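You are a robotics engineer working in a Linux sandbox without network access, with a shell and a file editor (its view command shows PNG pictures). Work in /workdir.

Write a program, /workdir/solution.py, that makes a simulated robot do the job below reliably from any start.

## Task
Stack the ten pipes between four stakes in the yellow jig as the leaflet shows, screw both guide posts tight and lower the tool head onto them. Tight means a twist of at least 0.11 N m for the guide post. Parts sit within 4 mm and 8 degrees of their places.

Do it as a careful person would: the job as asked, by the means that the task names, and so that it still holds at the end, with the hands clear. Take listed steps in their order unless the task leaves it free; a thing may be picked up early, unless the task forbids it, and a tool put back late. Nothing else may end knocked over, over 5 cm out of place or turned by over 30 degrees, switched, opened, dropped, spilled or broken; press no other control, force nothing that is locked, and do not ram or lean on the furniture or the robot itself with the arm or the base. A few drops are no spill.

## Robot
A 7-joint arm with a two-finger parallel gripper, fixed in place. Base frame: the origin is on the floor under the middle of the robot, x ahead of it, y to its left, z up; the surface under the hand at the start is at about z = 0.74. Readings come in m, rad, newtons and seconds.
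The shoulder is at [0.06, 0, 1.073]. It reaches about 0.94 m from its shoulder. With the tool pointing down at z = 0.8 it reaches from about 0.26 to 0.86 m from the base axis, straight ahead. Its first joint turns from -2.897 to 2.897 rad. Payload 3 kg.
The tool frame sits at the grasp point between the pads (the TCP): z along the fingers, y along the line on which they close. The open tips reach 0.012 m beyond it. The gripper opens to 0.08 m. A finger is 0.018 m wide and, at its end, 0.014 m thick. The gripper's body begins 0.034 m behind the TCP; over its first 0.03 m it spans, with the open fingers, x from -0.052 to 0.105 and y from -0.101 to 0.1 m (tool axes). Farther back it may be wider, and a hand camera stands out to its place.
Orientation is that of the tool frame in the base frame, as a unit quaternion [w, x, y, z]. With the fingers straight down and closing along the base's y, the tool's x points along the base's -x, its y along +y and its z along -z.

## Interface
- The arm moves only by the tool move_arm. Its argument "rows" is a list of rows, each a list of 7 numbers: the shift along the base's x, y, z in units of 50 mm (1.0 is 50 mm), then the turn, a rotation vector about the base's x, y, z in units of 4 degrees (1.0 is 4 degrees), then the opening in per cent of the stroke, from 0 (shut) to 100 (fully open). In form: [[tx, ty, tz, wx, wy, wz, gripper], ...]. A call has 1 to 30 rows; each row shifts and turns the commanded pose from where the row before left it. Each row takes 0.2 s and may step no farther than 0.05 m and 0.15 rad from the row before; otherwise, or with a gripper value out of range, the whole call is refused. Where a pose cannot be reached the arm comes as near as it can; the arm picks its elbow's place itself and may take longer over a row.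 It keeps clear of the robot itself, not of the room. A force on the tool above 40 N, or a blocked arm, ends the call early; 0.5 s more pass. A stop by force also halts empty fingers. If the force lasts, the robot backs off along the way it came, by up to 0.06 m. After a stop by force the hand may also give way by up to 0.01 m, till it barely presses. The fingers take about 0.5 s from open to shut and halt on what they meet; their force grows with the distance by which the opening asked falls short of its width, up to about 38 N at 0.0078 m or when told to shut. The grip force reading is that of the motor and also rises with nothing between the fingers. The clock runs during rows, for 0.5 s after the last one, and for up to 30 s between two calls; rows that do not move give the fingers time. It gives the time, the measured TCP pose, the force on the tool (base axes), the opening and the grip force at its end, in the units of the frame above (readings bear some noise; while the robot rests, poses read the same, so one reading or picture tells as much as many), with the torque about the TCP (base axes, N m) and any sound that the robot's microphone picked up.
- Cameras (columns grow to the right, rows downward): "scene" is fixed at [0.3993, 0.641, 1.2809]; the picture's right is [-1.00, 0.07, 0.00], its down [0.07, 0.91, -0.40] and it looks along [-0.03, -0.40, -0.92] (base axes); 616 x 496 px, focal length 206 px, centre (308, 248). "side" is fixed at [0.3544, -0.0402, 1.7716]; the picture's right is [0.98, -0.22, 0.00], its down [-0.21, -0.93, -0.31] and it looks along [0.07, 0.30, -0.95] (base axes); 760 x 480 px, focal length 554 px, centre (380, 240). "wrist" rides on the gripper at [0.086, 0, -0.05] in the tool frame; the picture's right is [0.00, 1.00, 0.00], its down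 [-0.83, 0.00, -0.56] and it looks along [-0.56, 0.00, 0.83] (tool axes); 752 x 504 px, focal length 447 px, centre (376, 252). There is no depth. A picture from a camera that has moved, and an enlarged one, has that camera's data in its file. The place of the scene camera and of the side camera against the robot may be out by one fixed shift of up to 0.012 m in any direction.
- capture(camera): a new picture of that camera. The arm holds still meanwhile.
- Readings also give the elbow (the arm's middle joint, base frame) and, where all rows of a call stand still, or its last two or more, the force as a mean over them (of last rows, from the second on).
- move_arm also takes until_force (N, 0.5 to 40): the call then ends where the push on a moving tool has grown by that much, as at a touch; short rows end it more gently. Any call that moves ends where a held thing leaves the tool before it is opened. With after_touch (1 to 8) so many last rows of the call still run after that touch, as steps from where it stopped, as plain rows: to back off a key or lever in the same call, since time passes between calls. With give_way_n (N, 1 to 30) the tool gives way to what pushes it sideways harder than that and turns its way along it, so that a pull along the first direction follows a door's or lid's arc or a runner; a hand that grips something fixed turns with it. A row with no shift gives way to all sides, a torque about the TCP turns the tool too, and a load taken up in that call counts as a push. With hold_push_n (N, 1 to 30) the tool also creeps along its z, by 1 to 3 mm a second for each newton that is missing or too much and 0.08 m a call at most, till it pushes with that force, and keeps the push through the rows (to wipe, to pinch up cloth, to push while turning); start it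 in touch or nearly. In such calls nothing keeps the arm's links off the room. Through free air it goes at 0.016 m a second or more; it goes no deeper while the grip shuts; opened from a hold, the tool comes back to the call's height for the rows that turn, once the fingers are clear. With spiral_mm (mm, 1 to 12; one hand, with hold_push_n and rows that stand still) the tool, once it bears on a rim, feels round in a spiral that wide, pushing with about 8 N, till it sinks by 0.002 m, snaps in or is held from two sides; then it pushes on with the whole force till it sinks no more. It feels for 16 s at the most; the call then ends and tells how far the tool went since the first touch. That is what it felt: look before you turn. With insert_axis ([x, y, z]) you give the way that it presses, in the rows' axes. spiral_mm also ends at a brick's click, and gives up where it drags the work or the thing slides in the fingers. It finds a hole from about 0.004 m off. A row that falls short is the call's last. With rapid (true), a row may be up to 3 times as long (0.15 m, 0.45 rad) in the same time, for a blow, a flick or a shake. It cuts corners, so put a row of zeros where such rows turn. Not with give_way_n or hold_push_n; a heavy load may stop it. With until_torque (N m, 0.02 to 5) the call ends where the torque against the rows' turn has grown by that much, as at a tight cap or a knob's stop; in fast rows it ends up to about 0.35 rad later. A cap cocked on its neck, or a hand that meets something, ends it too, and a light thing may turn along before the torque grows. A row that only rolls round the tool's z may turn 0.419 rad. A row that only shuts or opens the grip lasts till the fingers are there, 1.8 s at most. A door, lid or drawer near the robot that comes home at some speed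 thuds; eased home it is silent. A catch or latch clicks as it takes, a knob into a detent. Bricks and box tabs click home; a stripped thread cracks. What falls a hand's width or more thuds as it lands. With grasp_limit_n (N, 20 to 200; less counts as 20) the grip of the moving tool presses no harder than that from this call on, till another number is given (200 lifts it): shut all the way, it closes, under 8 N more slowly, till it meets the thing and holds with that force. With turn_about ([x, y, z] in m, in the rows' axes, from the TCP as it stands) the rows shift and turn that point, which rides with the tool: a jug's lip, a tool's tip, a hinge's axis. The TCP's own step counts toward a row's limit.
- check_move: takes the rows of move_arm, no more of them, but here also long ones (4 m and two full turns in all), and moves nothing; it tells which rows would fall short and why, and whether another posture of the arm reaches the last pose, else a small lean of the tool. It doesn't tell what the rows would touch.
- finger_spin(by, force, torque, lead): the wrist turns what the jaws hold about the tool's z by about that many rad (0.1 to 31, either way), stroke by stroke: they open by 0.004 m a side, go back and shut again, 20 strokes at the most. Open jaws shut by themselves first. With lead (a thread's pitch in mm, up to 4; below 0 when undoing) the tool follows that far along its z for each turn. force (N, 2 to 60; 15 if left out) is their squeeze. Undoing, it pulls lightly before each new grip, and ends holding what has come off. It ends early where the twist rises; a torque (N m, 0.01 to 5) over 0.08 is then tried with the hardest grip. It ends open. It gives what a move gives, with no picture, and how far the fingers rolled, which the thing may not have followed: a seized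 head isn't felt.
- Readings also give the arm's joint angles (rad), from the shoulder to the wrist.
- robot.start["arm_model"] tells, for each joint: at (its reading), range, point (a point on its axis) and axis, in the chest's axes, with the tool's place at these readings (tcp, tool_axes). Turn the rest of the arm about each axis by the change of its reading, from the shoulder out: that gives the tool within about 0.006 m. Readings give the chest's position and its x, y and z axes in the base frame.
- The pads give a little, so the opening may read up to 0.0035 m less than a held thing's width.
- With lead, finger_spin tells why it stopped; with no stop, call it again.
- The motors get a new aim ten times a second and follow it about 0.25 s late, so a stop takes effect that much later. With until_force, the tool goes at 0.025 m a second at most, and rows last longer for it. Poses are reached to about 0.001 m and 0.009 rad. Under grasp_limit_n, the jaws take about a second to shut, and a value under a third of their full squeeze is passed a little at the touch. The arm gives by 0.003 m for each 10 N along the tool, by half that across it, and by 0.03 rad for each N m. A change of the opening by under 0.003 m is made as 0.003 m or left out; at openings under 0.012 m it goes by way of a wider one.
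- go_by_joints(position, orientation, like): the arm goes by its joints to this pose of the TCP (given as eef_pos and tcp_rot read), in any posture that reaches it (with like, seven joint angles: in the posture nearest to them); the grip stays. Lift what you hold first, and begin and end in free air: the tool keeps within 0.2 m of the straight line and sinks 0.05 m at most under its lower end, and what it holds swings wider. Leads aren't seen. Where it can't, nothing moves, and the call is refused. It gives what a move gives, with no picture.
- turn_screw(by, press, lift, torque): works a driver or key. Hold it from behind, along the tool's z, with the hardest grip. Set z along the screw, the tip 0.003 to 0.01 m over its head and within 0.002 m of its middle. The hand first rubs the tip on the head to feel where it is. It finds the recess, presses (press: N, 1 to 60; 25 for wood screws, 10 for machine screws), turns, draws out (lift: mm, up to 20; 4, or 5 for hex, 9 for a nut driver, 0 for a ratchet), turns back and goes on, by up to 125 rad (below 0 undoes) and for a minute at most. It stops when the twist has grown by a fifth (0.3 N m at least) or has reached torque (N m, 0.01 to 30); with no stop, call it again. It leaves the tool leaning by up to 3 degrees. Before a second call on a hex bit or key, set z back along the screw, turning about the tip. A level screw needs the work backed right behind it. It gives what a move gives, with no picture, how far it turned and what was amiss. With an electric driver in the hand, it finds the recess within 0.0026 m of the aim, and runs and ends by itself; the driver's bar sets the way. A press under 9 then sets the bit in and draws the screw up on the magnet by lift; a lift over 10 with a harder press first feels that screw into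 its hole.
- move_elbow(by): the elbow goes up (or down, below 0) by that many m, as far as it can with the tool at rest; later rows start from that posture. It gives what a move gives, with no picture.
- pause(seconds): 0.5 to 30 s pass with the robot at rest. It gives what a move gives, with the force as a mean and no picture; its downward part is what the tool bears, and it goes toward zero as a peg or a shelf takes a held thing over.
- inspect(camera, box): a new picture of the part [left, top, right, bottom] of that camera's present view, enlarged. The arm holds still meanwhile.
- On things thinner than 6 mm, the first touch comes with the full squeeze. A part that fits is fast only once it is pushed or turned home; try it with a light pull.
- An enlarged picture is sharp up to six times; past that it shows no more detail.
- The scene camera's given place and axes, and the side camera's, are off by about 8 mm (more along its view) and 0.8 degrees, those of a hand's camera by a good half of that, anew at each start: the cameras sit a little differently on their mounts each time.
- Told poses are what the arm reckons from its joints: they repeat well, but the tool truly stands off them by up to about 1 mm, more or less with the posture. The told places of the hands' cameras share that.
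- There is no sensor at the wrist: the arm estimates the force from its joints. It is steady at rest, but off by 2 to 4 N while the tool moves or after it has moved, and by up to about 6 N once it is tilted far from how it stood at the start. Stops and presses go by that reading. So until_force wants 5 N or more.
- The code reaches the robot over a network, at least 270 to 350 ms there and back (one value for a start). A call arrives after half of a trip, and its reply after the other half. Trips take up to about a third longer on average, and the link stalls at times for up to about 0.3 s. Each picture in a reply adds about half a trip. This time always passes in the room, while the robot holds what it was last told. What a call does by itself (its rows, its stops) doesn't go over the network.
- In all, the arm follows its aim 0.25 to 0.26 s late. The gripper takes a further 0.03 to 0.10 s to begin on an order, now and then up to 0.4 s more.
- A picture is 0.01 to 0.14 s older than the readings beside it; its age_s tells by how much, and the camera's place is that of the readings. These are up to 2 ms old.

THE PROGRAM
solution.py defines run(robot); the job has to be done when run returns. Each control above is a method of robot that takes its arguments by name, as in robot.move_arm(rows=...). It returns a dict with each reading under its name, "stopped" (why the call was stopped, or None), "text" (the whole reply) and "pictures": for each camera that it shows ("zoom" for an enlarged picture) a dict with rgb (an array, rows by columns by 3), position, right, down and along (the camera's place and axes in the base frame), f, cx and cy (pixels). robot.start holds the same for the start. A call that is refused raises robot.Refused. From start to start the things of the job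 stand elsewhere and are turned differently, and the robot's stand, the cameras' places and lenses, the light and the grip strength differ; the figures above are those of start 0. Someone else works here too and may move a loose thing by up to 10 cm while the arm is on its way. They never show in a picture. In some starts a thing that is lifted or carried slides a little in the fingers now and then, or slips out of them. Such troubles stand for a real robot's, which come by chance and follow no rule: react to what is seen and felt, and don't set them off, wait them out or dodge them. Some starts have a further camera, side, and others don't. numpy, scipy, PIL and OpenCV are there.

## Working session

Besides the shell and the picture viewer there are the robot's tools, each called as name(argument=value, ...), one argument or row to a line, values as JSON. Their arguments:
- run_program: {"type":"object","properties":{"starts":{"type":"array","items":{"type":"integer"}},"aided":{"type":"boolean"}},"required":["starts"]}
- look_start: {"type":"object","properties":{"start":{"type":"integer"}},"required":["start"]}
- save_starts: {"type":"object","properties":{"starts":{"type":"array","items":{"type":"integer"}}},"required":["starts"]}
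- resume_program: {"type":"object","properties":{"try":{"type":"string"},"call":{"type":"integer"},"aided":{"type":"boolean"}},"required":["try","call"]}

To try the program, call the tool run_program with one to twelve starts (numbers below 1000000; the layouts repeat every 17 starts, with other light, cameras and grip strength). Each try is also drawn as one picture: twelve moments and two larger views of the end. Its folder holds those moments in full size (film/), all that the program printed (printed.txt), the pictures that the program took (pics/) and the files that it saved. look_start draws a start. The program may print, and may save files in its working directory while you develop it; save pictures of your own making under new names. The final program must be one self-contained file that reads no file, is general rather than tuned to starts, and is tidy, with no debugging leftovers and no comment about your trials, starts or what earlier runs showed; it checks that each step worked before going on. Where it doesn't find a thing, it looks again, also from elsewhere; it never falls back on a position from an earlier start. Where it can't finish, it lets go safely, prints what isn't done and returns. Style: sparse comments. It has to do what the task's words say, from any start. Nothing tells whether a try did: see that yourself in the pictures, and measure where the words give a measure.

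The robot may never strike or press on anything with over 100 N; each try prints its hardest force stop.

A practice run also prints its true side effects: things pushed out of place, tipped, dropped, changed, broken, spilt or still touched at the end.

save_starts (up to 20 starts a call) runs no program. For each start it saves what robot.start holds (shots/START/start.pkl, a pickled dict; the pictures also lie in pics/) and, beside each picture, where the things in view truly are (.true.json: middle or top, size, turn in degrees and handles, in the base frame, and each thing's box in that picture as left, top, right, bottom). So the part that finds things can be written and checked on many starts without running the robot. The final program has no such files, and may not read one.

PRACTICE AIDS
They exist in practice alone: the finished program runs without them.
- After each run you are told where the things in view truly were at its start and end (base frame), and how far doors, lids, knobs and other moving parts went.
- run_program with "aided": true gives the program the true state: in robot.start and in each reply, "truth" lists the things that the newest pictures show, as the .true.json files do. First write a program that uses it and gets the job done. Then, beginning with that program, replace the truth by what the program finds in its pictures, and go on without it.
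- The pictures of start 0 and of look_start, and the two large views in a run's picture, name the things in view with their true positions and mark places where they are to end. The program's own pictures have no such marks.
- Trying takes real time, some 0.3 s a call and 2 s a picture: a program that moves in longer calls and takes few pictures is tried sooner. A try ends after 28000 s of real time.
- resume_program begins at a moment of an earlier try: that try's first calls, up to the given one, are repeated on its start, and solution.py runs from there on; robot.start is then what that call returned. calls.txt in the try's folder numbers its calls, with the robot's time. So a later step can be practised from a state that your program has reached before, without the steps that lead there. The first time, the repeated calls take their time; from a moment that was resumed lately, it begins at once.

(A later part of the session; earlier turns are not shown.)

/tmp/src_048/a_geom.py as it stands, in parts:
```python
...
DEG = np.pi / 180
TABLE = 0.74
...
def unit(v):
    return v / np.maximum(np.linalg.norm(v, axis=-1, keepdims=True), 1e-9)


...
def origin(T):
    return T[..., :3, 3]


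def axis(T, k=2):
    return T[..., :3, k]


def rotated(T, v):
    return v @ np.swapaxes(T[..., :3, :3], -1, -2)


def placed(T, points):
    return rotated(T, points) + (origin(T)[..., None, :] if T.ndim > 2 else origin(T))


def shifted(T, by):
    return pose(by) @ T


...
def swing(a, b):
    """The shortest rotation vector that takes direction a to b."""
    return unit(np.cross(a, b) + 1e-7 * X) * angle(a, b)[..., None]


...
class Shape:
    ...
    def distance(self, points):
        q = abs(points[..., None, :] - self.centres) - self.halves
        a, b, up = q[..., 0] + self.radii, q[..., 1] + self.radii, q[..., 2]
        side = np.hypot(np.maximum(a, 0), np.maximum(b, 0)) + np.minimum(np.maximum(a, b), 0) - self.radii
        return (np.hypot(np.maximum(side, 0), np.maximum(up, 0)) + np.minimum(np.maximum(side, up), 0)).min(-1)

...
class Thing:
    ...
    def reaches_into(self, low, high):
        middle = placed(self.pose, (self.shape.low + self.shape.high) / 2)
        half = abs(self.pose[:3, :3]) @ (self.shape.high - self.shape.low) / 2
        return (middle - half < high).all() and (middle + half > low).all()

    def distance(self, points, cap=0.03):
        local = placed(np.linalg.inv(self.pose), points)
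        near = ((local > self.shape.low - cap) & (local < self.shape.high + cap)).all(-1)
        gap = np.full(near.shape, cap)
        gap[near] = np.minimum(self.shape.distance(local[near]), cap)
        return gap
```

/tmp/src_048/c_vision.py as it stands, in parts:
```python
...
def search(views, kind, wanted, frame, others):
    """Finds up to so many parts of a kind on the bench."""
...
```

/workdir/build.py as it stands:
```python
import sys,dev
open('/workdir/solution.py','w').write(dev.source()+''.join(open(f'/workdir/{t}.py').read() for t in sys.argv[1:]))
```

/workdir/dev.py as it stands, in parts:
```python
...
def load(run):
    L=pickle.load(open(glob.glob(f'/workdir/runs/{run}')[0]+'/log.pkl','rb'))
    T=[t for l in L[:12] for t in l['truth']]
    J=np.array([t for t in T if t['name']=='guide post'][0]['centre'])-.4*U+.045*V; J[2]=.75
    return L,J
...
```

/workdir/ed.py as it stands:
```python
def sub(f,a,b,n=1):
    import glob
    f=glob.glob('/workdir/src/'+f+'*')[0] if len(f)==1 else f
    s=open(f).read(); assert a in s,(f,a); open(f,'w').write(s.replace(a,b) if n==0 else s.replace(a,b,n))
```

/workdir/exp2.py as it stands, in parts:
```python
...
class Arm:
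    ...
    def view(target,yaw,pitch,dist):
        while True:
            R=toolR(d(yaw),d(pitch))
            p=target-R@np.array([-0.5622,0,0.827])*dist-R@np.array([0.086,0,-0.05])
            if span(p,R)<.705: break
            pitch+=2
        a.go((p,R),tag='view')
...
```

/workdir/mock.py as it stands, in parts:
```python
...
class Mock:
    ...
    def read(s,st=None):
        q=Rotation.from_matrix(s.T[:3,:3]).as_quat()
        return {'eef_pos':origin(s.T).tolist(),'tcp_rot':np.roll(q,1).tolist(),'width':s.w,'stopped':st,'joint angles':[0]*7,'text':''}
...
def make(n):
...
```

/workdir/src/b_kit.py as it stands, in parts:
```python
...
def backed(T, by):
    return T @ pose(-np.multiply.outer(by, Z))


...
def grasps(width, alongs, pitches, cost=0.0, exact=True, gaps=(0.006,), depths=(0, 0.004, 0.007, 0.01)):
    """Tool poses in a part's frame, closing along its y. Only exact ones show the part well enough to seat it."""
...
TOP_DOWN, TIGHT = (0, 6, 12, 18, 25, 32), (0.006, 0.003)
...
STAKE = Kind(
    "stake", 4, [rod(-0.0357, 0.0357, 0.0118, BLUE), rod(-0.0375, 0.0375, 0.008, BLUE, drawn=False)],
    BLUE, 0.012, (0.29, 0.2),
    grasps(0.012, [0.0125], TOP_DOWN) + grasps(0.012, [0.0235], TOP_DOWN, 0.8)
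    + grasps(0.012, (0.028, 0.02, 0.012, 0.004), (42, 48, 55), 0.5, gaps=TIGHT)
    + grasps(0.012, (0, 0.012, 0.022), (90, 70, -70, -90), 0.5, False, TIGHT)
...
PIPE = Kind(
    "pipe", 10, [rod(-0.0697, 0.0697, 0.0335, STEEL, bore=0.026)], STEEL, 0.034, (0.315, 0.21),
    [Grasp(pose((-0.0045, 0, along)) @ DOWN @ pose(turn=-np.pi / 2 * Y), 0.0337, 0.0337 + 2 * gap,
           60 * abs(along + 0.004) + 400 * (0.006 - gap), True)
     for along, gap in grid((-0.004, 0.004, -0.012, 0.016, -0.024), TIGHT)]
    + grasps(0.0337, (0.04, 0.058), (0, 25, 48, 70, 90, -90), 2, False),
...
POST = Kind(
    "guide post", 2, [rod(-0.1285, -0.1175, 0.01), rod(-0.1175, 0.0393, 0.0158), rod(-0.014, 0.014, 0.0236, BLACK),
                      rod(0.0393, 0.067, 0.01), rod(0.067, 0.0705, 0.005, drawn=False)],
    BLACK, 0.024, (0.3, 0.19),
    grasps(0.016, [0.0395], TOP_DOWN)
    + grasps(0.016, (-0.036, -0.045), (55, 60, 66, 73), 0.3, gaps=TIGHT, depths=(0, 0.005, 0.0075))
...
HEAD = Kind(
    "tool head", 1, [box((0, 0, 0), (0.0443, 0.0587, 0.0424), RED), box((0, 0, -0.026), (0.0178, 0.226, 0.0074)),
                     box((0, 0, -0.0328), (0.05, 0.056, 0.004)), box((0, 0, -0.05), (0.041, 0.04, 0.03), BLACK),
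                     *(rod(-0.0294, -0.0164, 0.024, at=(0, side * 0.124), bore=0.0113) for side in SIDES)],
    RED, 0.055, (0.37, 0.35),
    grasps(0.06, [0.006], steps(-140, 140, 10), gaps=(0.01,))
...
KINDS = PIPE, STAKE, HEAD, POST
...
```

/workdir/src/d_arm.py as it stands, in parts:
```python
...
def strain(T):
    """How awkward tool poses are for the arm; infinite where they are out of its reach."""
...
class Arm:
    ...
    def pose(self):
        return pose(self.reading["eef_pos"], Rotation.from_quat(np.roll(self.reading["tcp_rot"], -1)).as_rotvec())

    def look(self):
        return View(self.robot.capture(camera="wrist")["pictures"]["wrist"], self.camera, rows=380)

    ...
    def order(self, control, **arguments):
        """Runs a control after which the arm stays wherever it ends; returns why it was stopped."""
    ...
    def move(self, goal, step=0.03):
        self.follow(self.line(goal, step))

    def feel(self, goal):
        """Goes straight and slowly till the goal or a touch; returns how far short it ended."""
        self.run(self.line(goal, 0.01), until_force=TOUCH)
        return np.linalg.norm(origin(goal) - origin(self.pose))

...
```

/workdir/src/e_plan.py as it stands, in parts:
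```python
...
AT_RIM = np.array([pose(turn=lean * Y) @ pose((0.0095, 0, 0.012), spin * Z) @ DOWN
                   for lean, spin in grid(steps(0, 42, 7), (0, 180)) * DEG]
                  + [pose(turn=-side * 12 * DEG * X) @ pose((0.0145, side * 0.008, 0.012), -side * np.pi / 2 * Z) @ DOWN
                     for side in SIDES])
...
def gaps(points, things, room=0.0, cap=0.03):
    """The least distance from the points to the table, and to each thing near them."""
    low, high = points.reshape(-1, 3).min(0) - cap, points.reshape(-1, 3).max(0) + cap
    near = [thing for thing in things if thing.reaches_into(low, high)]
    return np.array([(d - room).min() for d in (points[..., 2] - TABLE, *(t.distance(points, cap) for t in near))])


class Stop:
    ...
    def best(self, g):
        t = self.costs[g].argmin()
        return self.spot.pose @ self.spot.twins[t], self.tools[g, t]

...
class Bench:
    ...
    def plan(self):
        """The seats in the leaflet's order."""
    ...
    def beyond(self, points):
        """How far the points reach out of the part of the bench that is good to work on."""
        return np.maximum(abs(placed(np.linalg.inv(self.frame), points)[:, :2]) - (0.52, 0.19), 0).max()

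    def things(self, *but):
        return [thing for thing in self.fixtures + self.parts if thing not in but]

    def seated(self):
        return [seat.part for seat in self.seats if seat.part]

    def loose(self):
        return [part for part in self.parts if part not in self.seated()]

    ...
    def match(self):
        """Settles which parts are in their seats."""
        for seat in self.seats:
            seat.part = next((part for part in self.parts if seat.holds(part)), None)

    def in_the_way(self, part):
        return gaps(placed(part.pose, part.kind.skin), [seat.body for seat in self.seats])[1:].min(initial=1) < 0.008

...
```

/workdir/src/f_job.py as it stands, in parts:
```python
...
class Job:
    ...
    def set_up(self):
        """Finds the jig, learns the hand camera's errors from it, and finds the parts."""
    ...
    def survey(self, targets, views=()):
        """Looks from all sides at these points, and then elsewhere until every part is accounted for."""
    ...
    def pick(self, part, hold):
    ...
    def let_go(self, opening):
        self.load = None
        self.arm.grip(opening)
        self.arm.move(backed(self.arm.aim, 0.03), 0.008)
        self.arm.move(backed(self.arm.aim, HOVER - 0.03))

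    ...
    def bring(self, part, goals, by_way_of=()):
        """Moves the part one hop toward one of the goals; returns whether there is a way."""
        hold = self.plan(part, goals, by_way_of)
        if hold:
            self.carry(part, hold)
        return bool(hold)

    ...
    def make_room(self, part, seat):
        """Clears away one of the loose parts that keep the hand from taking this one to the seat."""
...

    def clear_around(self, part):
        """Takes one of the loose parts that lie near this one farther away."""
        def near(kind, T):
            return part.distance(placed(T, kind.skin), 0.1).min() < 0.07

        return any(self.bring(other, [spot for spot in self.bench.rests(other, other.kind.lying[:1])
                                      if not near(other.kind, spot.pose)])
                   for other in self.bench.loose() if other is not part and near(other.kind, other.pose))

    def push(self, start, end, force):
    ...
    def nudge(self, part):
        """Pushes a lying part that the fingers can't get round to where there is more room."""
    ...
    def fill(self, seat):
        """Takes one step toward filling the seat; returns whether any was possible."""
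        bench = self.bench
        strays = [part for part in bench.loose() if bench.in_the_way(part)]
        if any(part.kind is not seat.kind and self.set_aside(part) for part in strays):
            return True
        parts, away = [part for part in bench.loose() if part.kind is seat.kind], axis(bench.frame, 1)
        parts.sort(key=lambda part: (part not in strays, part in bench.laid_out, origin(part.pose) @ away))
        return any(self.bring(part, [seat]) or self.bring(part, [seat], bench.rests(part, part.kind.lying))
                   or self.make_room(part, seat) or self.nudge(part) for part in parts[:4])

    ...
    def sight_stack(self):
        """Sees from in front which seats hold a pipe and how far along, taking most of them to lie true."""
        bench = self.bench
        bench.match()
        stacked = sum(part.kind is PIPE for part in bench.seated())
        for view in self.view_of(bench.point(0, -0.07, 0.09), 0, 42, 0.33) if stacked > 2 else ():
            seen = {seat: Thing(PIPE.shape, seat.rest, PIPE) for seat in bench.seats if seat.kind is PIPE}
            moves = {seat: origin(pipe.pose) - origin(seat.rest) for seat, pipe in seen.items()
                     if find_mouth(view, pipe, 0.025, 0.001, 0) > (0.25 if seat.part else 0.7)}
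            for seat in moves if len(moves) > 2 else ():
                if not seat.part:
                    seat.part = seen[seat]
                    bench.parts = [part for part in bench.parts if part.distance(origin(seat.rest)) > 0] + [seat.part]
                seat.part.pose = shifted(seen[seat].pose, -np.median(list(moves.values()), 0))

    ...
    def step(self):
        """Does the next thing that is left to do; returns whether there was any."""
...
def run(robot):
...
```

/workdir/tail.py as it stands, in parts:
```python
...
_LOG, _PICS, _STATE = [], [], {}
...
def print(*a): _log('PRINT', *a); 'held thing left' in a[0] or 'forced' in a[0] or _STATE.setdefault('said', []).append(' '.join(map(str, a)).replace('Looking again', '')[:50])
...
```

```bash
cd /workdir && cat t_lost.py | head -50; awk '/left the tool/{f=1} f' runs/052_start30000/log.txt | grep -v "align pipe\|align stake\|mouth\|END\|STACK" | cut -c1-230 | head -40
```

```text
from dev import *
exec(source('abc'))
cal=pickle.load(open('cal.pkl','rb'))
ims=[]
for r in cal:
    if r[:3]!='008': continue
    L,J=load(r); cam=Camera(); cam.mount=cal[r][0]
    v=View(L[2]['pic'],cam,380); cam.light=(np.median(v.rgb[v.tints[...,YELLOW]>200],0)/PAINT).astype('f4')
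    jig=Thing(JIG,cal[r][1]); F=jig.pose@pose(-PLATE*Z)
    idx=[i for i,l in enumerate(L) if l['tag']=='lost']
    for i in idx[::3]:
        tag=L[i-1]['tag']; k=STAKE if 'stake' in tag else POST if 'post' in tag else HEAD
        views=[View(l['pic'],cam,380) for l in L[i:i+3]]
        t0=time.time(); f=search(views,k,min(k.count,2),F,(.55,.3),[jig])
        tr=[np.array(t['centre']) for l in L[i:i+3] for t in l['truth'] if k.name in t['name']]
        print(r[-3:],k.name,'%.1f'%(time.time()-t0),[('%.2f'%agreement(views,k.shape,p.pose[None],0)[0],(min((placed(p.pose,(k.shape.low+k.shape.high)/2)-tr),key=np.linalg.norm)*1000).round(1),axis(p.pose).round(2)) for p in f])
        ims.append(draw(views[1],f,1,(100,0,650,380)))
sheet(ims,3)
 708.1    move_arm {} z 1.1035 F [0.2, -1.2, -1.4] Tz -0.05 w 0.0 stopped in row 18: the held thing left the tool 
 708.1 PRINT Looking again: stopped in row 18: the held thing left the tool; the commanded pose is now the measured one.
 712.3    move_arm {'until_force': 15} z 1.1534 F [-0.1, 0.1, -0.7] Tz -0.07 w 0.0081  
 733.2 search guide post 1 of 1 views 3 pic 67 t 0.7 [0.42] [162. 108.  13.] [-0.75, 0.64, -0.16]
 742.2 PLAN guide post 1 0 t 1.3 none
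 742.2 PLAN guide post 1 14 t 3.4 [194.  80.  27.] tilt 12 yaw 69 span 0.705 -> [-499.  -70.   19.] tilt 7 yaw 144 span 0.652 g [ -7.   0. -45.]
 754.1    align guide post 1 pic 69 0.45 moved [-0.9 -0.7  0.1] turn 0.1 err [-1.7  0.3 -2.3]
 759.5    move_arm {'until_force': 7.5} z 0.7673 F [1.5, -0.8, -1.3] Tz 0.05 w 0.0279  
 759.5    feel short 0.2
 760.8    grip 0.0153 44.0 [0.56, 1.25, -0.14, 0.86, -0.08, 0.98, -1.09]
 762.1    move_arm {} z 0.7686 F [-0.9, 0.5, -4.9] Tz -0.01 w 0.0153 stopped in row 2: the force on the tool passed its limit at 40 N (the readings are from after the stop) ['stops so far: 1, the hardest at 40 N']
 762.1 PRINT Looking again: stopped in row 2: the force on the tool passed its limit at 40 N (the readings are from after the stop); the commanded pose is now the measured one.
 766.5    inhand guide post pic 70 0.00 n 1 w 0.0153 moved [-1.7 -0.1 -0.7] turn 0.8 err [-0.8  0.6 -3.5]
 771.1    move_arm {'until_force': 7.5} z 0.7728 F [0.8, -0.5, -3.3] Tz -0.02 w 0.0153 stopped in row 11: TOUCH ['stops so far: 1, the hardest at 40 N']
 775.4    move_arm {'until_force': 15} z 0.8219 F [0.4, 0.7, -1.4] Tz -0.13 w 0.0231  ['stops so far: 1, the hardest at 40 N']
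 796.2    align guide post 2 pic 74 0.35 moved [-1.4 -1.7  0.3] turn 0.1 err [214.9 -44.2  93.7]
 796.2 search guide post 1 of 1 views 3 pic 74 t 0.7 [0.41] [161. 108.  14.] [-0.75, 0.64, -0.16]
 802.3 PLAN guide post 1 0 t 1.3 none
 802.3 PLAN guide post 1 14 t 3.4 [194.  79.  28.] tilt 12 yaw 69 span 0.705 -> [-499.  -70.   19.] tilt 7 yaw 144 span 0.652 g [ -7.   0. -45.]
 813.9    align guide post 1 pic 76 0.46 moved [-0.1 -0.2 -0. ] turn 0.0 err [-1.2  0.5 -1.3]
 819.4    move_arm {'until_force': 7.5} z 0.7680 F [-0.3, -0.3, 0.4] Tz -0.01 w 0.0282  ['stops so far: 1, the hardest at 40 N']
 819.4    feel short 0.4
 820.7    grip 0.0153 43.9 [0.43, 1.25, 0.11, 0.85, -0.36, 1.0, -1.0]
 832.5    inhand guide post pic 77 0.00 n 1 w 0.0153 moved [ 0.4 -2.6  0. ] turn 0.1 err [-0.5 -3.1 -3.9]
 837.9    move_arm {'until_force': 7.5} z 0.7562 F [-0.1, -0.9, -2.5] Tz 0.04 w 0.0153  ['stops so far: 1, the hardest at 40 N']
 861.0    align guide post 3 pic 80 0.39 moved [-3.4  1.7 -1.5] turn 0.8 err [ 2.4 -1.7 -0.7]
 861.0 PLAN guide post 1 0 t 1.7 [-504.  -77.   18.] tilt 34 yaw 144 span 0.601 -> [-130.   -5.  119.] tilt 55 yaw -57 span 0.534 g [ -7.5   0.  -36. ]
 879.7    align guide post 1 pic 81 0.53 moved [-1.6  0.1 -0. ] turn 0.9 err [ 1.3 -1.6 -0.7]
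 885.1    move_arm {'until_force': 7.5} z 0.7578 F [0.1, -1.1, 0.5] Tz 0.14 w 0.0282  ['stops so far: 1, the hardest at 40 N']
 885.1    feel short 0.8
 886.4    grip 0.0156 44.0 [1.11, 1.0, 0.39, 1.52, -1.49, 0.58, -1.38]
 904.8    inhand guide post pic 82 0.00 n 1 w 0.0156 moved [-0.1  0.3 -0.8] turn 0.8 err [-0.   0.9  2.2]
 904.8    align jig/other 1 pic 82 0.03 moved [0.1 0.1 0. ] turn 0.0 
 909.8    move_arm {'until_force': 7.5} z 0.8676 F [-0.9, -0.9, -3.7] Tz -0.05 w 0.0156 stopped in row 12: TOUCH ['stops so far: 1, the hardest at 40 N']
 917.4    move_arm {'hold_push_n': 9, 'spiral_mm': 4, 'insert_axis': [0, 0, -1]} z 0.8607 F [-1.6, -1.8, -5.0] Tz 0.14 w 0.0156 stopped in row 5: it sank and bears again, or is held from two sides ['the tool went since the first t
 922.1    align guide post 1 pic 83 0.55 moved [ 0.1 -0.1  1.4] turn 0.2 err [-0.6  0.9 -1.1]
 922.1 TIGHTEN
 927.9    move_elbow {'by': 0.3} z 1.2250 F [-1.4, -1.1, -4.3] Tz -0.02 w 0.0285  ['out of reach, approached as far as the arm can: row 1', 'stops so far: 1, the hardest at 40 N']
 937.0    align guide post 1 pic 84 0.39 moved [-1.  -0.8 -0. ] turn 0.0 err [-1.5 -0.1 -1.1]
 942.4    move_arm {'until_force': 7.5} z 0.9335 F [0.3, -1.6, -1.5] Tz 0.23 w 0.0285  ['stops so far: 1, the hardest at 40 N']
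```

```bash
cd /workdir && for r in 023_start333 029_start411 029_start412 031_start5007 036_start10013 036_start10015 052_start5009; do echo "== $r"; awk '/left the tool/{f=1} f' runs/$r/log.txt | grep "search stake\|search guide\|Stopping\|END blue\|PUSH" | cut -c1-130 | awk '{k=$2 $3 $4} /END/ {print; next} c[k]++<2' | head -9; done; ls runs/052_start5009
```

```text
== 023_start333
 191.6 search stake 1 of 1 views 3 pic 20 t 1.0 [0.65] [20. 23. 15.] [0.98, 0.18, 0.01]
 696.1 search stake 0 of 1 views 3 pic 56 t 0.7 
 710.4 search stake 0 of 1 views 6 pic 59 t 1.1 
1305.3 PRINT Stopping: no stake can be brought to its place.
1315.1 END blue stake [-0.5 -0.2  0. ] -60.0 0
1315.1 END blue stake [ 0.  -0.2  0. ] -30.0 0
1315.1 END blue stake [-63.4 -22.1 -31. ] 55.0 90
1315.1 END blue stake [-0.5  0.7  0. ] -60.0 0
== 029_start411
 146.1 search stake 1 of 1 views 3 pic 17 t 0.6 [0.58] [-89.  14.  18.] [-0.62, 0.79, 0.0]
 146.1 PUSH [-59. -17.  37.] tilt 20 yaw 84 span 0.477 [-15.4  19.7   0. ]
 213.2 search stake 1 of 1 views 3 pic 20 t 0.6 [0.6] [-96.  24.  18.] [-0.6, 0.8, 0.0]
 213.2 PUSH [-60. -19.  29.] tilt 20 yaw -8 span 0.597 [-30.1  39.9   0. ]
 281.0 PUSH [-81.  13.  26.] tilt 0 yaw -40 span 0.557 [-19.6  15.5   0. ]
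 346.5 PUSH [-152.   46.   26.] tilt 0 yaw 44 span 0.595 [49.7 62.7  0. ]
 410.1 search stake 0 of 1 views 3 pic 29 t 3.8 [0.0, 0.0, 0.0, 0.0, 0.0, 0.0, 0.0, 0.0, 0.0, 0.0]
 428.8 search stake 0 of 1 views 6 pic 32 t 5.9 [0.0, 0.0, 0.0, 0.0, 0.0, 0.0, 0.0, 0.0, 0.0, 0.0]
1330.4 PRINT Stopping: no stake can be brought to its place.
== 029_start412
 716.8 search guide post 1 of 1 views 3 pic 61 t 0.7 [0.44] [ 151. -131.   11.] [-0.49, -0.87, -0.01]
 845.0 search guide post 1 of 1 views 3 pic 72 t 0.6 [0.4] [ 146. -100.   15.] [0.55, -0.82, -0.15]
 897.8 PRINT Stopping: no guide post can be brought to its place.
 920.4 END blue stake [-0.5 -0.2  0. ] -60.0 0
 920.4 END blue stake [ 0.  -0.2  0. ] -45.0 0
 920.4 END blue stake [-0.5  0.7  0. ] -60.0 0
 920.4 END blue stake [-0.7 -0.   0. ] -76.0 0
== 031_start5007
 157.0 search stake 1 of 1 views 3 pic 17 t 0.7 [0.62] [-69. 232.   6.] [0.98, -0.19, -0.0]
 662.0 search stake 1 of 1 views 3 pic 56 t 0.7 [0.67] [-71. 231.   7.] [-0.98, 0.19, 0.06]
 678.9 PRINT Stopping: no stake can be brought to its place.
 690.0 END blue stake [0.2 0.5 0. ] -60.0 0
 690.0 END blue stake [ 12.8 187.9 -43. ] -148.0 90
 690.0 END blue stake [ 0.  -0.2  0. ] -45.0 0
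 690.0 END blue stake [ 0.2 -0.   0. ] -87.0 0
== 036_start10013
 994.7 search stake 1 of 2 views 3 pic 127 t 0.7 [0.67] [21.  8. 18.] [-0.96, 0.29, 0.0]
1008.8 search stake 0 of 1 views 6 pic 130 t 1.0 
1025.7 search stake 0 of 1 views 6 pic 133 t 1.0 
1559.5 search stake 1 of 1 views 6 pic 216 t 1.5 [0.38] [-606. -226.   68.] [0.32, 0.31, 0.9]
2910.3 PRINT Stopping: no stake can be brought to its place.
2920.6 END blue stake [0.2 0.5 0. ] 70.0 0
2920.6 END blue stake [-591.8 -161.2  -43. ] -178.0 90
2920.6 END blue stake [0.8 0.5 0. ] -45.0 0
2920.6 END blue stake [ 0.2 -0.   0. ] 139.0 0
== 036_start10015
 651.2 search stake 1 of 1 views 3 pic 42 t 0.7 [0.64] [-340.  -39.    9.] [1.0, 0.02, 0.09]
 774.6 search stake 1 of 1 views 3 pic 51 t 0.8 [0.68] [-267.  -97.    6.] [-0.09, 1.0, 0.0]
1482.6 PRINT Stopping: no stake can be brought to its place.
1511.4 END blue stake [-69.1 -50.9 -43. ] 21.0 90
1511.4 END blue stake [-0.5 -0.2  0. ] -45.0 0
1511.4 END blue stake [ 0.  -0.2  0. ] -30.0 0
1511.4 END blue stake [-0.5 -0.7  0. ] -75.0 0
== 052_start5009
 228.0 search stake 0 of 1 views 3 pic 23 t 3.5 [0.02, 0.02, 0.03, 0.03, 0.02, 0.02, 0.01, 0.02, 0.02, 0.02]
 246.0 search stake 0 of 1 views 6 pic 26 t 0.8 
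1367.6 PRINT Stopping: no stake can be brought to its place.
1378.5 END blue stake [0.2 0.5 0. ] -45.0 0
1378.5 END blue stake [-0.7  0.5  0. ] -30.0 0
1378.5 END blue stake [-0.5  0.7  0. ] -86.0 0
1378.5 END blue stake [  10.7 -404.5 -737. ] -39.0 90
calls.txt
film
film.png
log.txt
pics
pics.pkl
printed.txt
solution.py
```

```bash
cd /workdir && cat > t_land.py <<'E'
import glob,re,pickle,collections
L=collections.defaultdict(list)
for f in sorted(glob.glob('runs/0[2-5]*/log.txt')):
    lines=open(f).read().split('\n'); want=None; held=None; n={'stake':0,'guide post':0}
    for l in lines:
        m=re.search(r'PLAN (stake|guide post|pipe|tool head) .*->',l)
        if m: held=m[1]
        if 'left the tool' in l and 'PRINT' not in l or ' DROP ' in l: want=held; t0=float(l.split()[0])
        m=want and re.search(r'search %s (\d) of \d views.*?\[\s*(-?\d+)\.\s+(-?\d+)\.\s+(-?\d+)\.\] \[(.*?)\]'%want,l)
        if m:
            L[want].append((f.split('/')[1],[float(x) for x in m.groups()[1:4]],eval(m[5]))); want=None
for k,v in L.items(): print(k,len(v))
for r in L['guide post']: print(r[0][:3],r[1],r[2],end='; ')
pickle.dump(dict(L),open('land.pkl','wb'))
E
python t_land.py | sed 's/\.0,/,/g; s/\.0\]/]/g'
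```

```text
guide post 26
stake 91
tool head 12
pipe 34
022 [256, 12, 18] (-0.93, -0.37, 0.06); 026 [400, 46, 141] (-0, -0, 1.0); 027 [394, 15, 140] (-0.05, -0.25, 0.97); 027 [400, -45, 142] (-0, -0, 1.0); 027 [337, 45, 127] (-0, 0, 1.0); 027 [328, 45, 128] (0, -0, 1.0); 027 [186, 24, 127] (-0, 0, 1.0); 027 [280, -33, 16] (0.99, -0.09, 0.06); 027 [401, -41, 142] (-0, -0, 1.0); 027 [102, -15, 61] (-0.78, -0.44, 0.44); 027 [361, -21, 127] (-0, -0, 1.0); 027 [229, -27, 19] (-1, -0.07, 0.05); 027 [-270, -16, 17] (-0.94, -0.32, -0.09); 027 [400, -44, 142] (-0, -0, 1.0); 029 [151, -131, 11] (-0.49, -0.87, -0.01); 031 [79, 17, 82] (-0.83, -0.03, 0.56); 031 [400, 46, 141] (-0, -0, 1.0); 031 [399, -46, 142] (-0, -0, 1.0); 031 [400, 44, 142] (-0, -0, 1.0); 031 [150, 7, 41] (-0.91, -0.28, 0.3); 031 [400, 43, 141] (-0, -0, 1.0); 031 [97, -25, 67] (-0.81, -0.3, 0.5); 035 [181, 43, 19] (-1, 0.02, 0.02); 045 [96, -15, 68] (-0.83, -0.27, 0.49); 052 [162, 108, 13] (-0.75, 0.64, -0.16); 052 [336, 80, 11] (-0.2, 0.98, 0.04); 
```

```bash
cd /workdir && cat > t_mc.py <<'E'
"""t_mc.py post|stake seed0 seed1 [v] : recovery of a fallen part in the mock"""
import sys,pickle
from mock import *
LAND=pickle.load(open('land.pkl','rb'))
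def case(what,seed):
    rng=np.random.default_rng(seed); n=seed%17; job=make(n); job.quiet=True; b=job.bench
    kind=POST if what=='post' else STAKE; k=(14 if kind is POST else 0)+int(rng.integers(2 if kind is POST else 4))
    for s in b.seats[:k]:
        p=sorted([p for p in b.parts if p.kind is s.kind and p not in b.seated()],key=lambda p:origin(p.pose)@axis(b.frame,1))[0]; p.pose=s.rest; b.match()
    job.tight={s for s in b.seats if s.kind is POST and s.part}
    part=sorted([p for p in b.loose() if p.kind is kind],key=lambda p:origin(p.pose)@axis(b.frame,1))[0]; b.laid_out.remove(part)
    others=b.things(part)
    while kind is STAKE:
        _,c,d=LAND['stake'][rng.integers(len(LAND['stake']))]
        T=b.frame@pose(np.array(c)/1e3,swing(Z,np.array(d)))
        if abs(d[2])<.9 and gaps(placed(T,kind.skin),others).min()>-.003: break
    while kind is POST:
        tip=np.array([rng.uniform(.12,.4),rng.normal(0,.045),0]); az=rng.uniform(0,2*np.pi); best=None
        for pitch in np.r_[-12:40:1.5]*DEG:
            d=np.array([np.cos(az)*np.cos(pitch),np.sin(az)*np.cos(pitch),np.sin(pitch)])
            Ts=b.frame@pose(tip+.128*d+np.outer(np.r_[.004:.05:.0015],Z),swing(Z,d)); P=placed(Ts,kind.skin[::3])
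            free=np.min([P[...,2]-TABLE]+[o.distance(P,.01) for o in others if o.reaches_into(P.min((0,1)),P.max((0,1)))],0).min(1)>-.0003
            if free.any():
                T=Ts[free.argmax()]; h=placed(T,-.025*Z)[2]
                if best is None or h<best[0]: best=h,T
        if best and best[0]<TABLE+.06 and not b.beyond(placed(best[1],kind.skin))>.04: T=best[1]; break
    part.pose=T; Fi=np.linalg.inv(b.frame)
    return job,part,'%d L%d k%d %s %s'%(seed,n,k,(placed(Fi,origin(T))*1e3).round(),rotated(Fi,axis(T)).round(2))
if __name__=='__main__':
  seeds=eval(sys.argv[2])
  for seed in seeds:
    job,part,label=case(sys.argv[1],seed); b=job.bench; t=time.time(); job.quiet=len(sys.argv)<4; ok=False
    try:
        for _ in range(45):
            if part in b.seated(): ok=True; break
            if not job.step(): break
    except (Trouble,Upset) as e: pass
    print('ok  ' if ok else 'FAIL',label,'hops',len(job.hops),'nudges',sum(h[0]=='__' for h in job.hops),'t %.0f'%(time.time()-t),flush=True)
E
cat > /tmp/e2.py <<'E'
from ed import sub
sub('e', '''        others = [self.jig, self.backdrop, *(s.body for s in self.seats if s.part and s not in (seat, *emptied))]
        homes = rim @ AT_RIM
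        costs = strain(homes)
        for home in homes[np.argsort(costs)[:np.isfinite(costs).sum()]]:
            start = shifted(home, out + 0.0065 * unit(out))
''','''        others = [self.jig, self.backdrop, *(s.part for s in self.seats if s.part and s not in (seat, *emptied))]
        homes = rim @ AT_RIM
        starts = shifted(homes, out + 0.0065 * unit(out))
        costs = strain(homes) + strain(backed(starts, 0.06))
        for k in np.argsort(costs)[:np.isfinite(costs).sum()]:
            start, home = starts[k], homes[k]
''')
sub('d','''            except Upset:
                self.order("move_elbow", by=0.3)''','''            except Upset:
                if not rise:
                    self.order("move_elbow", by=0.3)''')
E
PYTHONPATH=/workdir python /tmp/e2.py; (timeout 560 python t_mc.py post "range(0,34)" > /tmp/p1.txt & timeout 560 python t_mc.py post "range(34,68)" > /tmp/p2.txt; wait); cat /tmp/p1.txt /tmp/p2.txt | grep -c ok; cat /tmp/p1.txt /tmp/p2.txt | grep -v "^ok"; cat /tmp/p1.txt /tmp/p2.txt | grep "^ok" | awk '{print $(NF-4),$(NF-2)}' | sort | uniq -c
```

```text
63
FAIL 4 L4 k15 [374. 137.  16.] [ 0.87  0.48 -0.1 ] hops 1 nudges 1 t 6
FAIL 12 L12 k15 [439. 148.  17.] [ 0.42  0.89 -0.16] hops 0 nudges 0 t 8
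FAIL 17 L0 k15 [ 82. -81.  24.] [-0.76 -0.64  0.05] hops 2 nudges 1 t 63
FAIL 18 L1 k15 [432.  94.  13.] [ 0.87  0.5  -0.03] hops 1 nudges 1 t 5
FAIL 29 L12 k15 [250. 120.  12.] [-0.1   1.    0.03] hops 0 nudges 0 t 9
     44 1 0
     15 2 0
      2 3 0
      1 4 0
      1 4 1
```

```bash
cd /workdir && (timeout 570 python t_mc.py stake "range(0,40)" > /tmp/s1.txt & timeout 570 python t_mc.py stake "range(40,80)" > /tmp/s2.txt; wait); cat /tmp/s1.txt /tmp/s2.txt | grep -c ok; cat /tmp/s1.txt /tmp/s2.txt | grep -v "^ok"; cat /tmp/s1.txt /tmp/s2.txt | grep "^ok" | awk '{print $(NF-4),$(NF-2)}' | sort | uniq -c | tr '\n' ';'; python - <<'E'
import pickle,numpy as np
L=pickle.load(open('/workdir/land.pkl','rb'))
P=np.array([r[1] for r in L['stake']]); print(np.percentile(P[:,1],[0,2,5,25,50,75,95,98,100]), np.percentile(P[:,0],[0,2,5,25,50,75,95,98,100]))
E
grep -l "search stake 0 of" runs/0[2-5]*/log.txt | tr '\n' ' '
```

```text
16
FAIL 0 L0 k3 [ 13. -95.   6.] [-0.9   0.43  0.  ] hops 11 nudges 0 t 321
      1 1 0;      9 2 0;      1 3 0;      3 4 0;      1 5 0;      1 6 0;[-160.  -154.8  -90.   -28.5   14.    35.   121.5  219.2  237. ] [-620.  -504.6 -437.  -384.  -311.  -173.    49.   156.2  452. ]
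runs/023_start333/log.txt runs/029_start411/log.txt runs/036_start10013/log.txt runs/052_start5009/log.txt 
```

```bash
cd /workdir && cat /tmp/s1.txt /tmp/s2.txt | cut -c1-100; cat > t_prof.py <<'E'
import sys,cProfile,pstats
from t_mc import *
job,part,label=case('stake',int(sys.argv[1])); print(label); b=job.bench; job.quiet=False
def go():
    for _ in range(int(sys.argv[2])):
        t=time.time(); r=job.step(); print(r,'%.0f'%(time.time()-t),flush=True)
cProfile.run('go()','/tmp/prof'); pstats.Stats('/tmp/prof').sort_stats('cumtime').print_stats(16)
E
timeout 200 python t_prof.py 0 1 | cut -c1-150 | grep -v "^$" | tail -22
```

```text
FAIL 0 L0 k3 [ 13. -95.   6.] [-0.9   0.43  0.  ] hops 11 nudges 0 t 321
ok   1 L1 k1 [-96.  29.  18.] [ 0.4  -0.92  0.  ] hops 2 nudges 0 t 23
ok   2 L2 k3 [-212.   27.   12.] [-1.   -0.    0.03] hops 2 nudges 0 t 22
ok   3 L3 k3 [-369.  -16.    9.] [-0.92  0.38  0.13] hops 4 nudges 0 t 48
ok   4 L4 k2 [-352.   -3.    6.] [-0.06 -1.    0.  ] hops 2 nudges 0 t 12
ok   5 L5 k2 [-349.  148.    6.] [-0.02 -1.   -0.  ] hops 4 nudges 0 t 47
ok   6 L6 k1 [-527.    9.    6.] [0.77 0.64 0.  ] hops 2 nudges 0 t 9
ok   7 L7 k3 [-340.  -39.    9.] [1.   0.02 0.09] hops 2 nudges 0 t 9
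ok   40 L6 k2 [-438. -160.    6.] [0.06 1.   0.  ] hops 1 nudges 0 t 1
ok   41 L7 k2 [-96.  29.  18.] [ 0.4  -0.92  0.  ] hops 3 nudges 0 t 79
ok   42 L8 k0 [-64. 216.   6.] [ 0.94 -0.34  0.  ] hops 2 nudges 0 t 17
ok   43 L9 k2 [-333.   85.    6.] [-0.01  1.   -0.  ] hops 6 nudges 0 t 133
ok   44 L10 k2 [-212.   27.   12.] [-1.   -0.    0.03] hops 2 nudges 0 t 20
ok   45 L11 k3 [-163.   31.   14.] [-0.96  0.08 -0.25] hops 2 nudges 0 t 17
ok   46 L12 k2 [-144.   25.   18.] [-0.99 -0.15 -0.  ] hops 4 nudges 0 t 29
ok   47 L13 k0 [41.  2. 18.] [-0.95  0.31  0.  ] hops 2 nudges 0 t 26
ok   48 L14 k0 [-366.  -52.   10.] [-0.98 -0.15  0.14] hops 5 nudges 0 t 70
True 19
Sat Dec 26 01:08:33 2026    /tmp/prof
         7176960 function calls (7170949 primitive calls) in 18.603 seconds
   Ordered by: cumulative time
   List reduced from 372 to 16 due to restriction <16>
   ncalls  tottime  percall  cumtime  percall filename:lineno(function)
        1    0.000    0.000   18.603   18.603 {built-in method builtins.exec}
        1    0.000    0.000   18.603   18.603 <string>:1(<module>)
        1    0.000    0.000   18.603   18.603 /workdir/t_prof.py:4(go)
        1    0.000    0.000   18.603   18.603 <string>:1564(step)
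        2    0.000    0.000   18.600    9.300 <string>:1452(fill)
   5707/4    0.006    0.000   18.590    4.647 {built-in method builtins.any}
        4    0.000    0.000   18.590    4.647 <string>:1460(<genexpr>)
     8616    0.282    0.000   15.549    0.002 <string>:895(gaps)
        4    0.001    0.000   13.307    3.327 <string>:1279(plan)
        4    0.097    0.024   11.907    2.977 <string>:947(cheapest)
      524    0.013    0.000   11.605    0.022 <string>:928(settle)
     3155    0.021    0.000   11.587    0.004 <string>:916(crowding)
        1    0.003    0.003    9.506    9.506 <string>:1405(make_room)
    53601    1.871    0.000    9.051    0.000 <string>:187(distance)
    62037    0.031    0.000    8.882    0.000 <string>:899(<genexpr>)
   546303    5.937    0.000    5.937    0.000 {method 'reduce' of 'numpy.ufunc' objects}
```

```bash
cd /workdir && (timeout 280 python t_case2.py 0 stake 3 13 -95 6 -0.9 0.43 0 | tail -14 | cut -c1-170 > /tmp/a.txt & timeout 280 python -c "
from t_mc import *
for s in (8,49): print(case('stake',s)[2])
" > /tmp/b.txt; wait); cat /tmp/a.txt /tmp/b.txt
```

```text
source [0. 0. 0.]
    -5.0 0.012 [-10.   0.  28.] tilt 48 yaw -101 span 0.376 tool head -9.4 [-52.   0. -70.] cost inf
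    -5.0 0.012 [-10.   0.  28.] tilt 48 yaw -101 span 0.376 tool head -9.4 [-52.   0. -70.] cost inf
    -5.0 0.075 [-10.  -7.   0.] tilt 22 yaw  165 span 0.435 tool head -5.0 [-52.   9. -50.] cost inf
    -6.1 0.075 [-10.  -4.   0.] tilt 22 yaw  165 span 0.438 tool head -6.1 [-52.  18. -50.] cost inf
    -6.4 0.075 [-10.   7.   0.] tilt 30 yaw  -15 span 0.467 JIG -6.4 [-21.  34. -34.] cost inf
    -6.6 0.075 [-9. -7.  0.] tilt 22 yaw  165 span 0.435 tool head -6.6 [-52.  18. -50.] cost inf
tool  [  -2. -148.   65.] tilt  0 yaw   11 span 0.297 -> [-500.  -75.   65.] tilt  0 yaw   46 span 0.537 g [0. 0. 6.] rows 79 zmax 1.10 t18.2
nudge [ 48. -92.  19.] tilt 20 yaw  -11 span 0.348 [-34. -72.   0.] t10.6
stake [ -20. -164.    6.] tilt 48 yaw -104 span 0.310 -> [-83. -45.  49.] tilt 42 yaw   59 span 0.354 g [-10.   0.  28.] rows 115 zmax 0.91 t11.1
True 28.176350831985474
8 L8 k2 [-243.   36.    8.] [-0.93  0.36 -0.09]
49 L15 k0 [-330.   51.    6.] [ 0.12  0.99 -0.  ]
```

```bash
cd /workdir && sed -n '/^def find_mouth/,/^def find_jig/p' src/c_vision.py; sed -n '/^def align/,/^def /p' src/c_vision.py | head -60; grep -n "def hidden\|def shadow\|hiding\|hides" src/*.py
```

```text
def find_mouth(view, pipe, far, aside, up):
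    """Shifts a pipe to where its near end shows best as a bright ring round a dark bore; returns how well, up to 1."""
    along = axis(pipe.pose)
    offsets = grid(steps(-far, far, 0.0004), steps(-aside, aside, 0.001), steps(-up, up, 0.001))
    shifts = offsets @ np.array([along, unit(np.cross(Z, along)), Z])
    poses, around = shifted(pipe.pose, shifts), axis(SPINS[:24], 0)
    end = np.sign(along @ (origin(view.pose) - origin(pipe.pose))) * PIPE.shape.high[2] * Z
    pixels = [view.pixels(placed(poses, end + radius * around)) for radius in (0.0148, 0.0115, 0.007)]
    ring, lip, bore = (np.log(view.colours(p).sum(-1)) for p in pixels)
    scores = (np.tanh((ring - np.maximum(lip, bore)) / 0.2) * view.shows(pixels[0])).mean(1) - 15 * abs(offsets[:, 2])
    pipe.pose = shifted(pipe.pose, np.average(shifts, 0, np.exp((scores - scores.max()) / 0.03)))
    return scores.max()


def find_in_hand(view, part, tool, width):
    """Fits a held part, which may have slid along the pads, to the picture."""
    def pinched(poses):
        pads = placed(tool, grid((-0.008, 0, 0.008), (width / 2, -width / 2), steps(-0.008, 0.011, 0.004)))
        return abs(part.shape.distance(placed(np.linalg.inv(poses), pads)).min(-1) + 0.0004) < 0.002

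    seen = Thing(part.shape, part.pose)
    if part.kind is PIPE and find_mouth(view, seen, 0.02, 0.001, 0.005) > 0.6:
        part.pose = seen.pose
        return
    slide, fall = grid(steps(-0.01, 0.01, 0.0005), steps(0, 0.04, 0.001)).T
    poses = shifted(part.pose, np.outer(slide, axis(tool, 0)) - np.outer(fall, Z))
    ends = abs(part.shape.outline(part.pose, origin(view.pose))[1] @ axis(tool, 1)) < 0.8
    scores = agreement([view], part.shape, poses, 0.001, [in_sight(view, part, ()) & ends])
    # One picture can hardly tell a fall from a slide away from the camera; the likelier of the two is taken.
    unlikely = np.where(fall > 0, 0.09 + fall + 30 * abs(slide), 12 * abs(slide))
    part.pose = poses[np.argmax(scores - unlikely + pinched(poses))]
    align([view], part, spread(np.array([0.0007, 0.0007, 0.001]), np.array([0.2, 1.5, 0.2])), tool)


def find_jig(views):
def align(views, thing, sigma, frame, others=(), reaches=(6, 4, 3, 2), calibrate=False):
    """Fits the thing's edges to the pictures, with calibrate the camera's mount too, and returns the agreement.

    sigma says how far it may shift along and turn about the frame's axes. Its outline may look a bit thin or fat."""
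    start, camera = np.linalg.inv(frame) @ thing.pose, views[0].camera
    prior = 1 / np.maximum(np.r_[sigma, np.repeat([0.006, 0.012], 3) * calibrate, 1], 1e-7) ** 2
    x, keeps = np.zeros(13), [in_sight(view, thing, others) for view in views]
    if not np.any(keeps):
        return 0.0
    for reach in reaches:
        rows = []
        for view, keep in zip(views, keeps):
            if keep.any():
                points, normal, rim, offset, weight = edge_offsets(view, thing.shape, thing.pose, reach, keep)
                own, cameras = (np.c_[normal @ F[:3, :3], np.cross(points - origin(F), normal) @ F[:3, :3]]
                                for F in (frame, view.pose))
                rows.append(np.c_[own, -cameras, rim, offset - rim * x[12], weight])
        rows = np.concatenate(rows)
        J, offset, weight, step = rows[:, :13], rows[:, 13], rows[:, 14], np.zeros(13)
        for spread in np.geomspace(reach, max(0.7, reach / 5), 6):
            w = weight / (1 + ((offset - J @ step) / spread) ** 2) ** 2
            step = np.linalg.solve(J.T * w @ J + np.diag(prior), J.T @ (w * offset) - prior * x)
        x += step
        thing.pose = frame @ pose(x[:3], x[3:6]) @ start
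        camera.mount = camera.mount + step[6:12] * calibrate
    return agreement(views, thing.shape, thing.pose[None], 0.002, keeps)[0]


def spread(shift, turn):
src/c_vision.py:197:        part, lean, hiding = Thing(kind.shape, guess, kind), 3, others
src/c_vision.py:202:            lean, hiding = 0.3, [*others, socket_of(part)]
src/c_vision.py:205:        score = align(views, part, spread(0.004, lean), part.pose, hiding, (8, 5, 3, 2)) - askew(part.pose)
```

```bash
cd /workdir && cat > /tmp/e3.py <<'E'
from ed import sub
sub('f','''    def clear_around(self, part):
        """Takes one of the loose parts that lie near this one farther away."""''','''    def clear_around(self, part, kinds=KINDS):
        """Takes one of the loose parts that lie near this one farther away."""''')
sub('f','''                   for other in self.bench.loose() if other is not part and near(other.kind, other.pose))''',
'''                   for other in self.bench.loose()
                   if other is not part and other.kind in kinds and near(other.kind, other.pose))''')
sub('f','''                   or self.make_room(part, seat) or self.nudge(part) for part in parts[:4])''',
'''                   or self.make_room(part, seat) or self.nudge(part) or self.clear_around(part, [HEAD])
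                   for part in parts[:4])''')
sub('f','''            seen = {seat: Thing(PIPE.shape, seat.rest, PIPE) for seat in bench.seats if seat.kind is PIPE}
''','''            seen = {seat: Thing(PIPE.shape, seat.rest, PIPE) for seat in bench.seats
                    if seat.kind is PIPE and bench.shows_mouth(seat, origin(view.pose))}
''')
sub('e','''    def in_the_way(self, part):''','''    def shows_mouth(self, seat, eye):
        """Whether the tool head, wherever it stands, leaves the near end of the seat's pipe in sight."""
        sight = np.linspace(origin(seat.rest) - PIPE.shape.high[2] * axis(self.frame, 1), eye, 60)
        return gaps(sight, [part for part in self.loose() if part.kind is HEAD]).min() > 0.008

    def in_the_way(self, part):''')
E
PYTHONPATH=/workdir python /tmp/e3.py; cat > exp_lever.py <<'E'

def _work3(self):
    self.set_up(); b = self.bench
    post = min((p for p in b.parts if p.kind is POST), key=lambda p: origin(p.pose) @ _V)
    rests = [s for s in b.rests(post, POST.lying)]
    self.bring(post, rests)
    def tilt(tag):
        self.arm.look(); t = [t for t in _STATE['truth'] or [] if 'post' in t['name']]
        _STATE.setdefault('said', []).append('%s %s w %.4f F %s T %s' % (tag, [(x['tilt'], x['centre'][2]) for x in t], self.arm.reading['width'], self.arm.reading['contact_force'], self.arm.reading['ft_torque']))
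    for along in (-0.08, -0.095, -0.11):
        post = [p for p in b.parts if p.kind is POST and abs(p.pose[2, 2]) < .5][0]
        POST.grasps = grasps(0.016, [along], (90, -90), 0.5, False, TIGHT)
        spots = [s for s in b.rests(post, POST.lying) if np.linalg.norm(origin(s.pose) - origin(post.pose)) > 0.15]
        hold = self.plan(post, spots)
        if not hold: _STATE.setdefault('said', []).append('no plan'); continue
        self.pick(post, hold); tilt('%g g %s lifted' % (along, origin(hold.grasp.pose)[0] * 1000))
        self.arm.move(shifted(self.arm.aim, 0.05 * Z)); tilt('high')
        self.arm.move(shifted(self.arm.aim, 0.08 * _U)); self.arm.move(shifted(self.arm.aim, -0.08 * _U)); tilt('moved')
        self.arm.feel(hold.start @ hold.grasp.pose); self.let_go(hold.grasp.opening); b.parts.remove(post); self.survey([origin(post.pose)])
Job.work = _work3
E
python build.py tail exp_lever; (timeout 1500 python t_mc.py stake "[0,8,49]" > /tmp/s1.txt &)
```

```text
(no output)
```

run_program(
  starts=[40001,40012],
  aided=true,
)

```text
start 40001: the program ran to its end; ended at 286 s after 108 calls; force stops 0; side effects: none; picture: runs/053_start40001/film.png
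truly, at the start (base frame, m): short pipe middle [0.204, 0.414, 0.771], turned 45.0 degrees; short pipe middle [0.574, 0.044, 0.771], turned 45.0 degrees; short pipe middle [0.247, 0.462, 0.771], turned 45.0 degrees; short pipe middle [0.616, 0.093, 0.771], turned 45.0 degrees; short pipe middle [0.289, 0.51, 0.771], turned 45.0 degrees; short pipe middle [0.662, 0.137, 0.771], turned 45.0 degrees; short pipe middle [0.337, 0.553, 0.771], turned 45.0 degrees; short pipe middle [0.705, 0.185, 0.771], turned 45.0 degrees; short pipe middle [0.379, 0.601, 0.771], turned 45.0 degrees; short pipe middle [0.757, 0.223, 0.771], turned 45.0 degrees; blue stake middle [0.136, 0.546, 0.783], turned -45.0 degrees; blue stake middle [0.175, 0.585, 0.783], turned -45.0 degrees; blue stake middle [0.214, 0.624, 0.783], turned -45.0 degrees; blue stake middle [0.253, 0.663, 0.783], turned -45.0 degrees; red tool head middle [0.371, 0.22, 0.783], turned -44.0 degrees; guide post middle [0.728, 0.007, 0.854], turned -45.0 degrees
truly, at the end (base frame, m): short pipe middle [0.204, 0.414, 0.771], turned 45.0 degrees; short pipe middle [0.574, 0.044, 0.771], turned 45.0 degrees; short pipe middle [0.247, 0.462, 0.771], turned 45.0 degrees; short pipe middle [0.616, 0.093, 0.771], turned 45.0 degrees; short pipe middle [0.289, 0.51, 0.771], turned 45.0 degrees; short pipe middle [0.662, 0.137, 0.771], turned 45.0 degrees; short pipe middle [0.337, 0.553, 0.771], turned 45.0 degrees; short pipe middle [0.705, 0.185, 0.771], turned 45.0 degrees; short pipe middle [0.379, 0.601, 0.771], turned 45.0 degrees; short pipe middle [0.757, 0.223, 0.771], turned 45.0 degrees; blue stake middle [0.136, 0.546, 0.783], turned -45.0 degrees; blue stake middle [0.175, 0.585, 0.783], turned -45.0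 degrees; blue stake middle [0.214, 0.624, 0.783], turned -45.0 degrees; blue stake middle [0.253, 0.663, 0.783], turned -45.0 degrees; red tool head middle [0.371, 0.22, 0.783], turned -44.0 degrees; guide post middle [0.752, -0.076, 0.751], turned 132.0 degrees
['-0.08 g 7.0 lifted [(90, 0.764)] w 0.0154 F [-2.3, -3.2, -4.3] T [0.35, -0.45, -0.06]', 'high [(92, 0.812)] w 0.0154 F [-1.4, -2.3, -4.5] T [0.34, -0.27, 0.02]', 'moved [(95, 0.808)] w 0.0154 F [0.4, -3.2, -3.6] T [0.54, -0.13, -0.13]', '-0.095 g 7.0 lifted [(96, 0.756)] w 0.0155 F [-0.2, -2.0, -4.9] T [0.34, -0.23, -0.14]', 'high [(108, 0.793)] w 0.0155 F [-1.5, -2.5, -6.2] T [0.41, -0.26, -0.06]', 'moved [(115, 0.785)] w 0.0155 F [-1.4, -2.8, -3.3] T [0.34, -0.26, -0.07]', "Stopping: a guide post isn't where it should be.", 'Not done: place pipe (10), place stake (4), place ', '10 pipe 246.6 4 stake 319.1 1 head 215.0 1 post 378.8'] [1.2 0.7 1.4]

start 40012: the program ran to its end; ended at 252 s after 99 calls; force stops 0; side effects: none; picture: runs/053_start40012/film.png
truly, at the start (base frame, m): short pipe middle [0.204, 0.556, 0.771], turned 45.0 degrees; short pipe middle [0.574, 0.185, 0.771], turned 45.0 degrees; short pipe middle [0.247, 0.603, 0.771], turned 45.0 degrees; short pipe middle [0.616, 0.234, 0.771], turned 45.0 degrees; short pipe middle [0.289, 0.652, 0.771], turned 45.0 degrees; short pipe middle [0.662, 0.279, 0.771], turned 45.0 degrees; short pipe middle [0.337, 0.694, 0.771], turned 45.0 degrees; short pipe middle [0.705, 0.326, 0.771], turned 45.0 degrees; short pipe middle [0.379, 0.742, 0.771], turned 45.0 degrees; short pipe middle [0.757, 0.365, 0.771], turned 45.0 degrees; blue stake middle [0.136, 0.688, 0.783], turned -45.0 degrees; blue stake middle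 [0.175, 0.727, 0.783], turned -45.0 degrees; blue stake middle [0.214, 0.765, 0.783], turned -45.0 degrees; blue stake middle [0.253, 0.804, 0.783], turned -45.0 degrees; red tool head middle [0.38, 0.361, 0.783], turned -44.0 degrees; guide post middle [0.728, 0.148, 0.854], turned -45.0 degrees
truly, at the end (base frame, m): short pipe middle [0.204, 0.556, 0.771], turned 45.0 degrees; short pipe middle [0.574, 0.185, 0.771], turned 45.0 degrees; short pipe middle [0.247, 0.603, 0.771], turned 45.0 degrees; short pipe middle [0.616, 0.234, 0.771], turned 45.0 degrees; short pipe middle [0.289, 0.652, 0.771], turned 45.0 degrees; short pipe middle [0.662, 0.279, 0.771], turned 45.0 degrees; short pipe middle [0.337, 0.694, 0.771], turned 45.0 degrees; short pipe middle [0.705, 0.326, 0.771], turned 45.0 degrees; short pipe middle [0.379, 0.742, 0.771], turned 45.0 degrees; short pipe middle [0.757, 0.365, 0.771], turned 45.0 degrees; blue stake middle [0.136, 0.688, 0.783], turned -45.0 degrees; blue stake middle [0.175, 0.727, 0.783], turned -45.0 degrees; blue stake middle [0.214, 0.765, 0.783], turned -45.0 degrees; blue stake middle [0.253, 0.804, 0.783], turned -45.0 degrees; red tool head middle [0.38, 0.361, 0.783], turned -44.0 degrees; guide post middle [0.755, 0.067, 0.751], turned 132.0 degrees
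['-0.08 g 7.0 lifted [(97, 0.757)] w 0.0155 F [1.0, 0.0, -2.8] T [-0.05, -0.07, 0.03]', 'high [(119, 0.791)] w 0.0155 F [0.9, 1.4, -2.0] T [-0.05, -0.11, -0.2]', 'moved [(119, 0.791)] w 0.0155 F [1.1, 0.5, -3.9] T [-0.04, -0.09, -0.04]', '-0.095 g 7.0 lifted [(96, 0.757)] w 0.0158 F [-0.3, 0.6, -3.8] T [-0.12, -0.1, -0.09]', 'high [(115, 0.786)] w 0.0155 F [0.1, 1.1, -3.9] T [-0.23, -0.02, -0.1]', 'moved [(116, 0.786)] w 0.0155 F [0.6, 0.8, -3.3] T [-0.06, 0.02, -0.09]', 'no plan', 'Not done: place pipe (10), place stake (4), place ', '10 pipe 246.3 4 stake 319.6 1 head 210.7 1 post 378.7'] [1.3 0.4 1.1]
```

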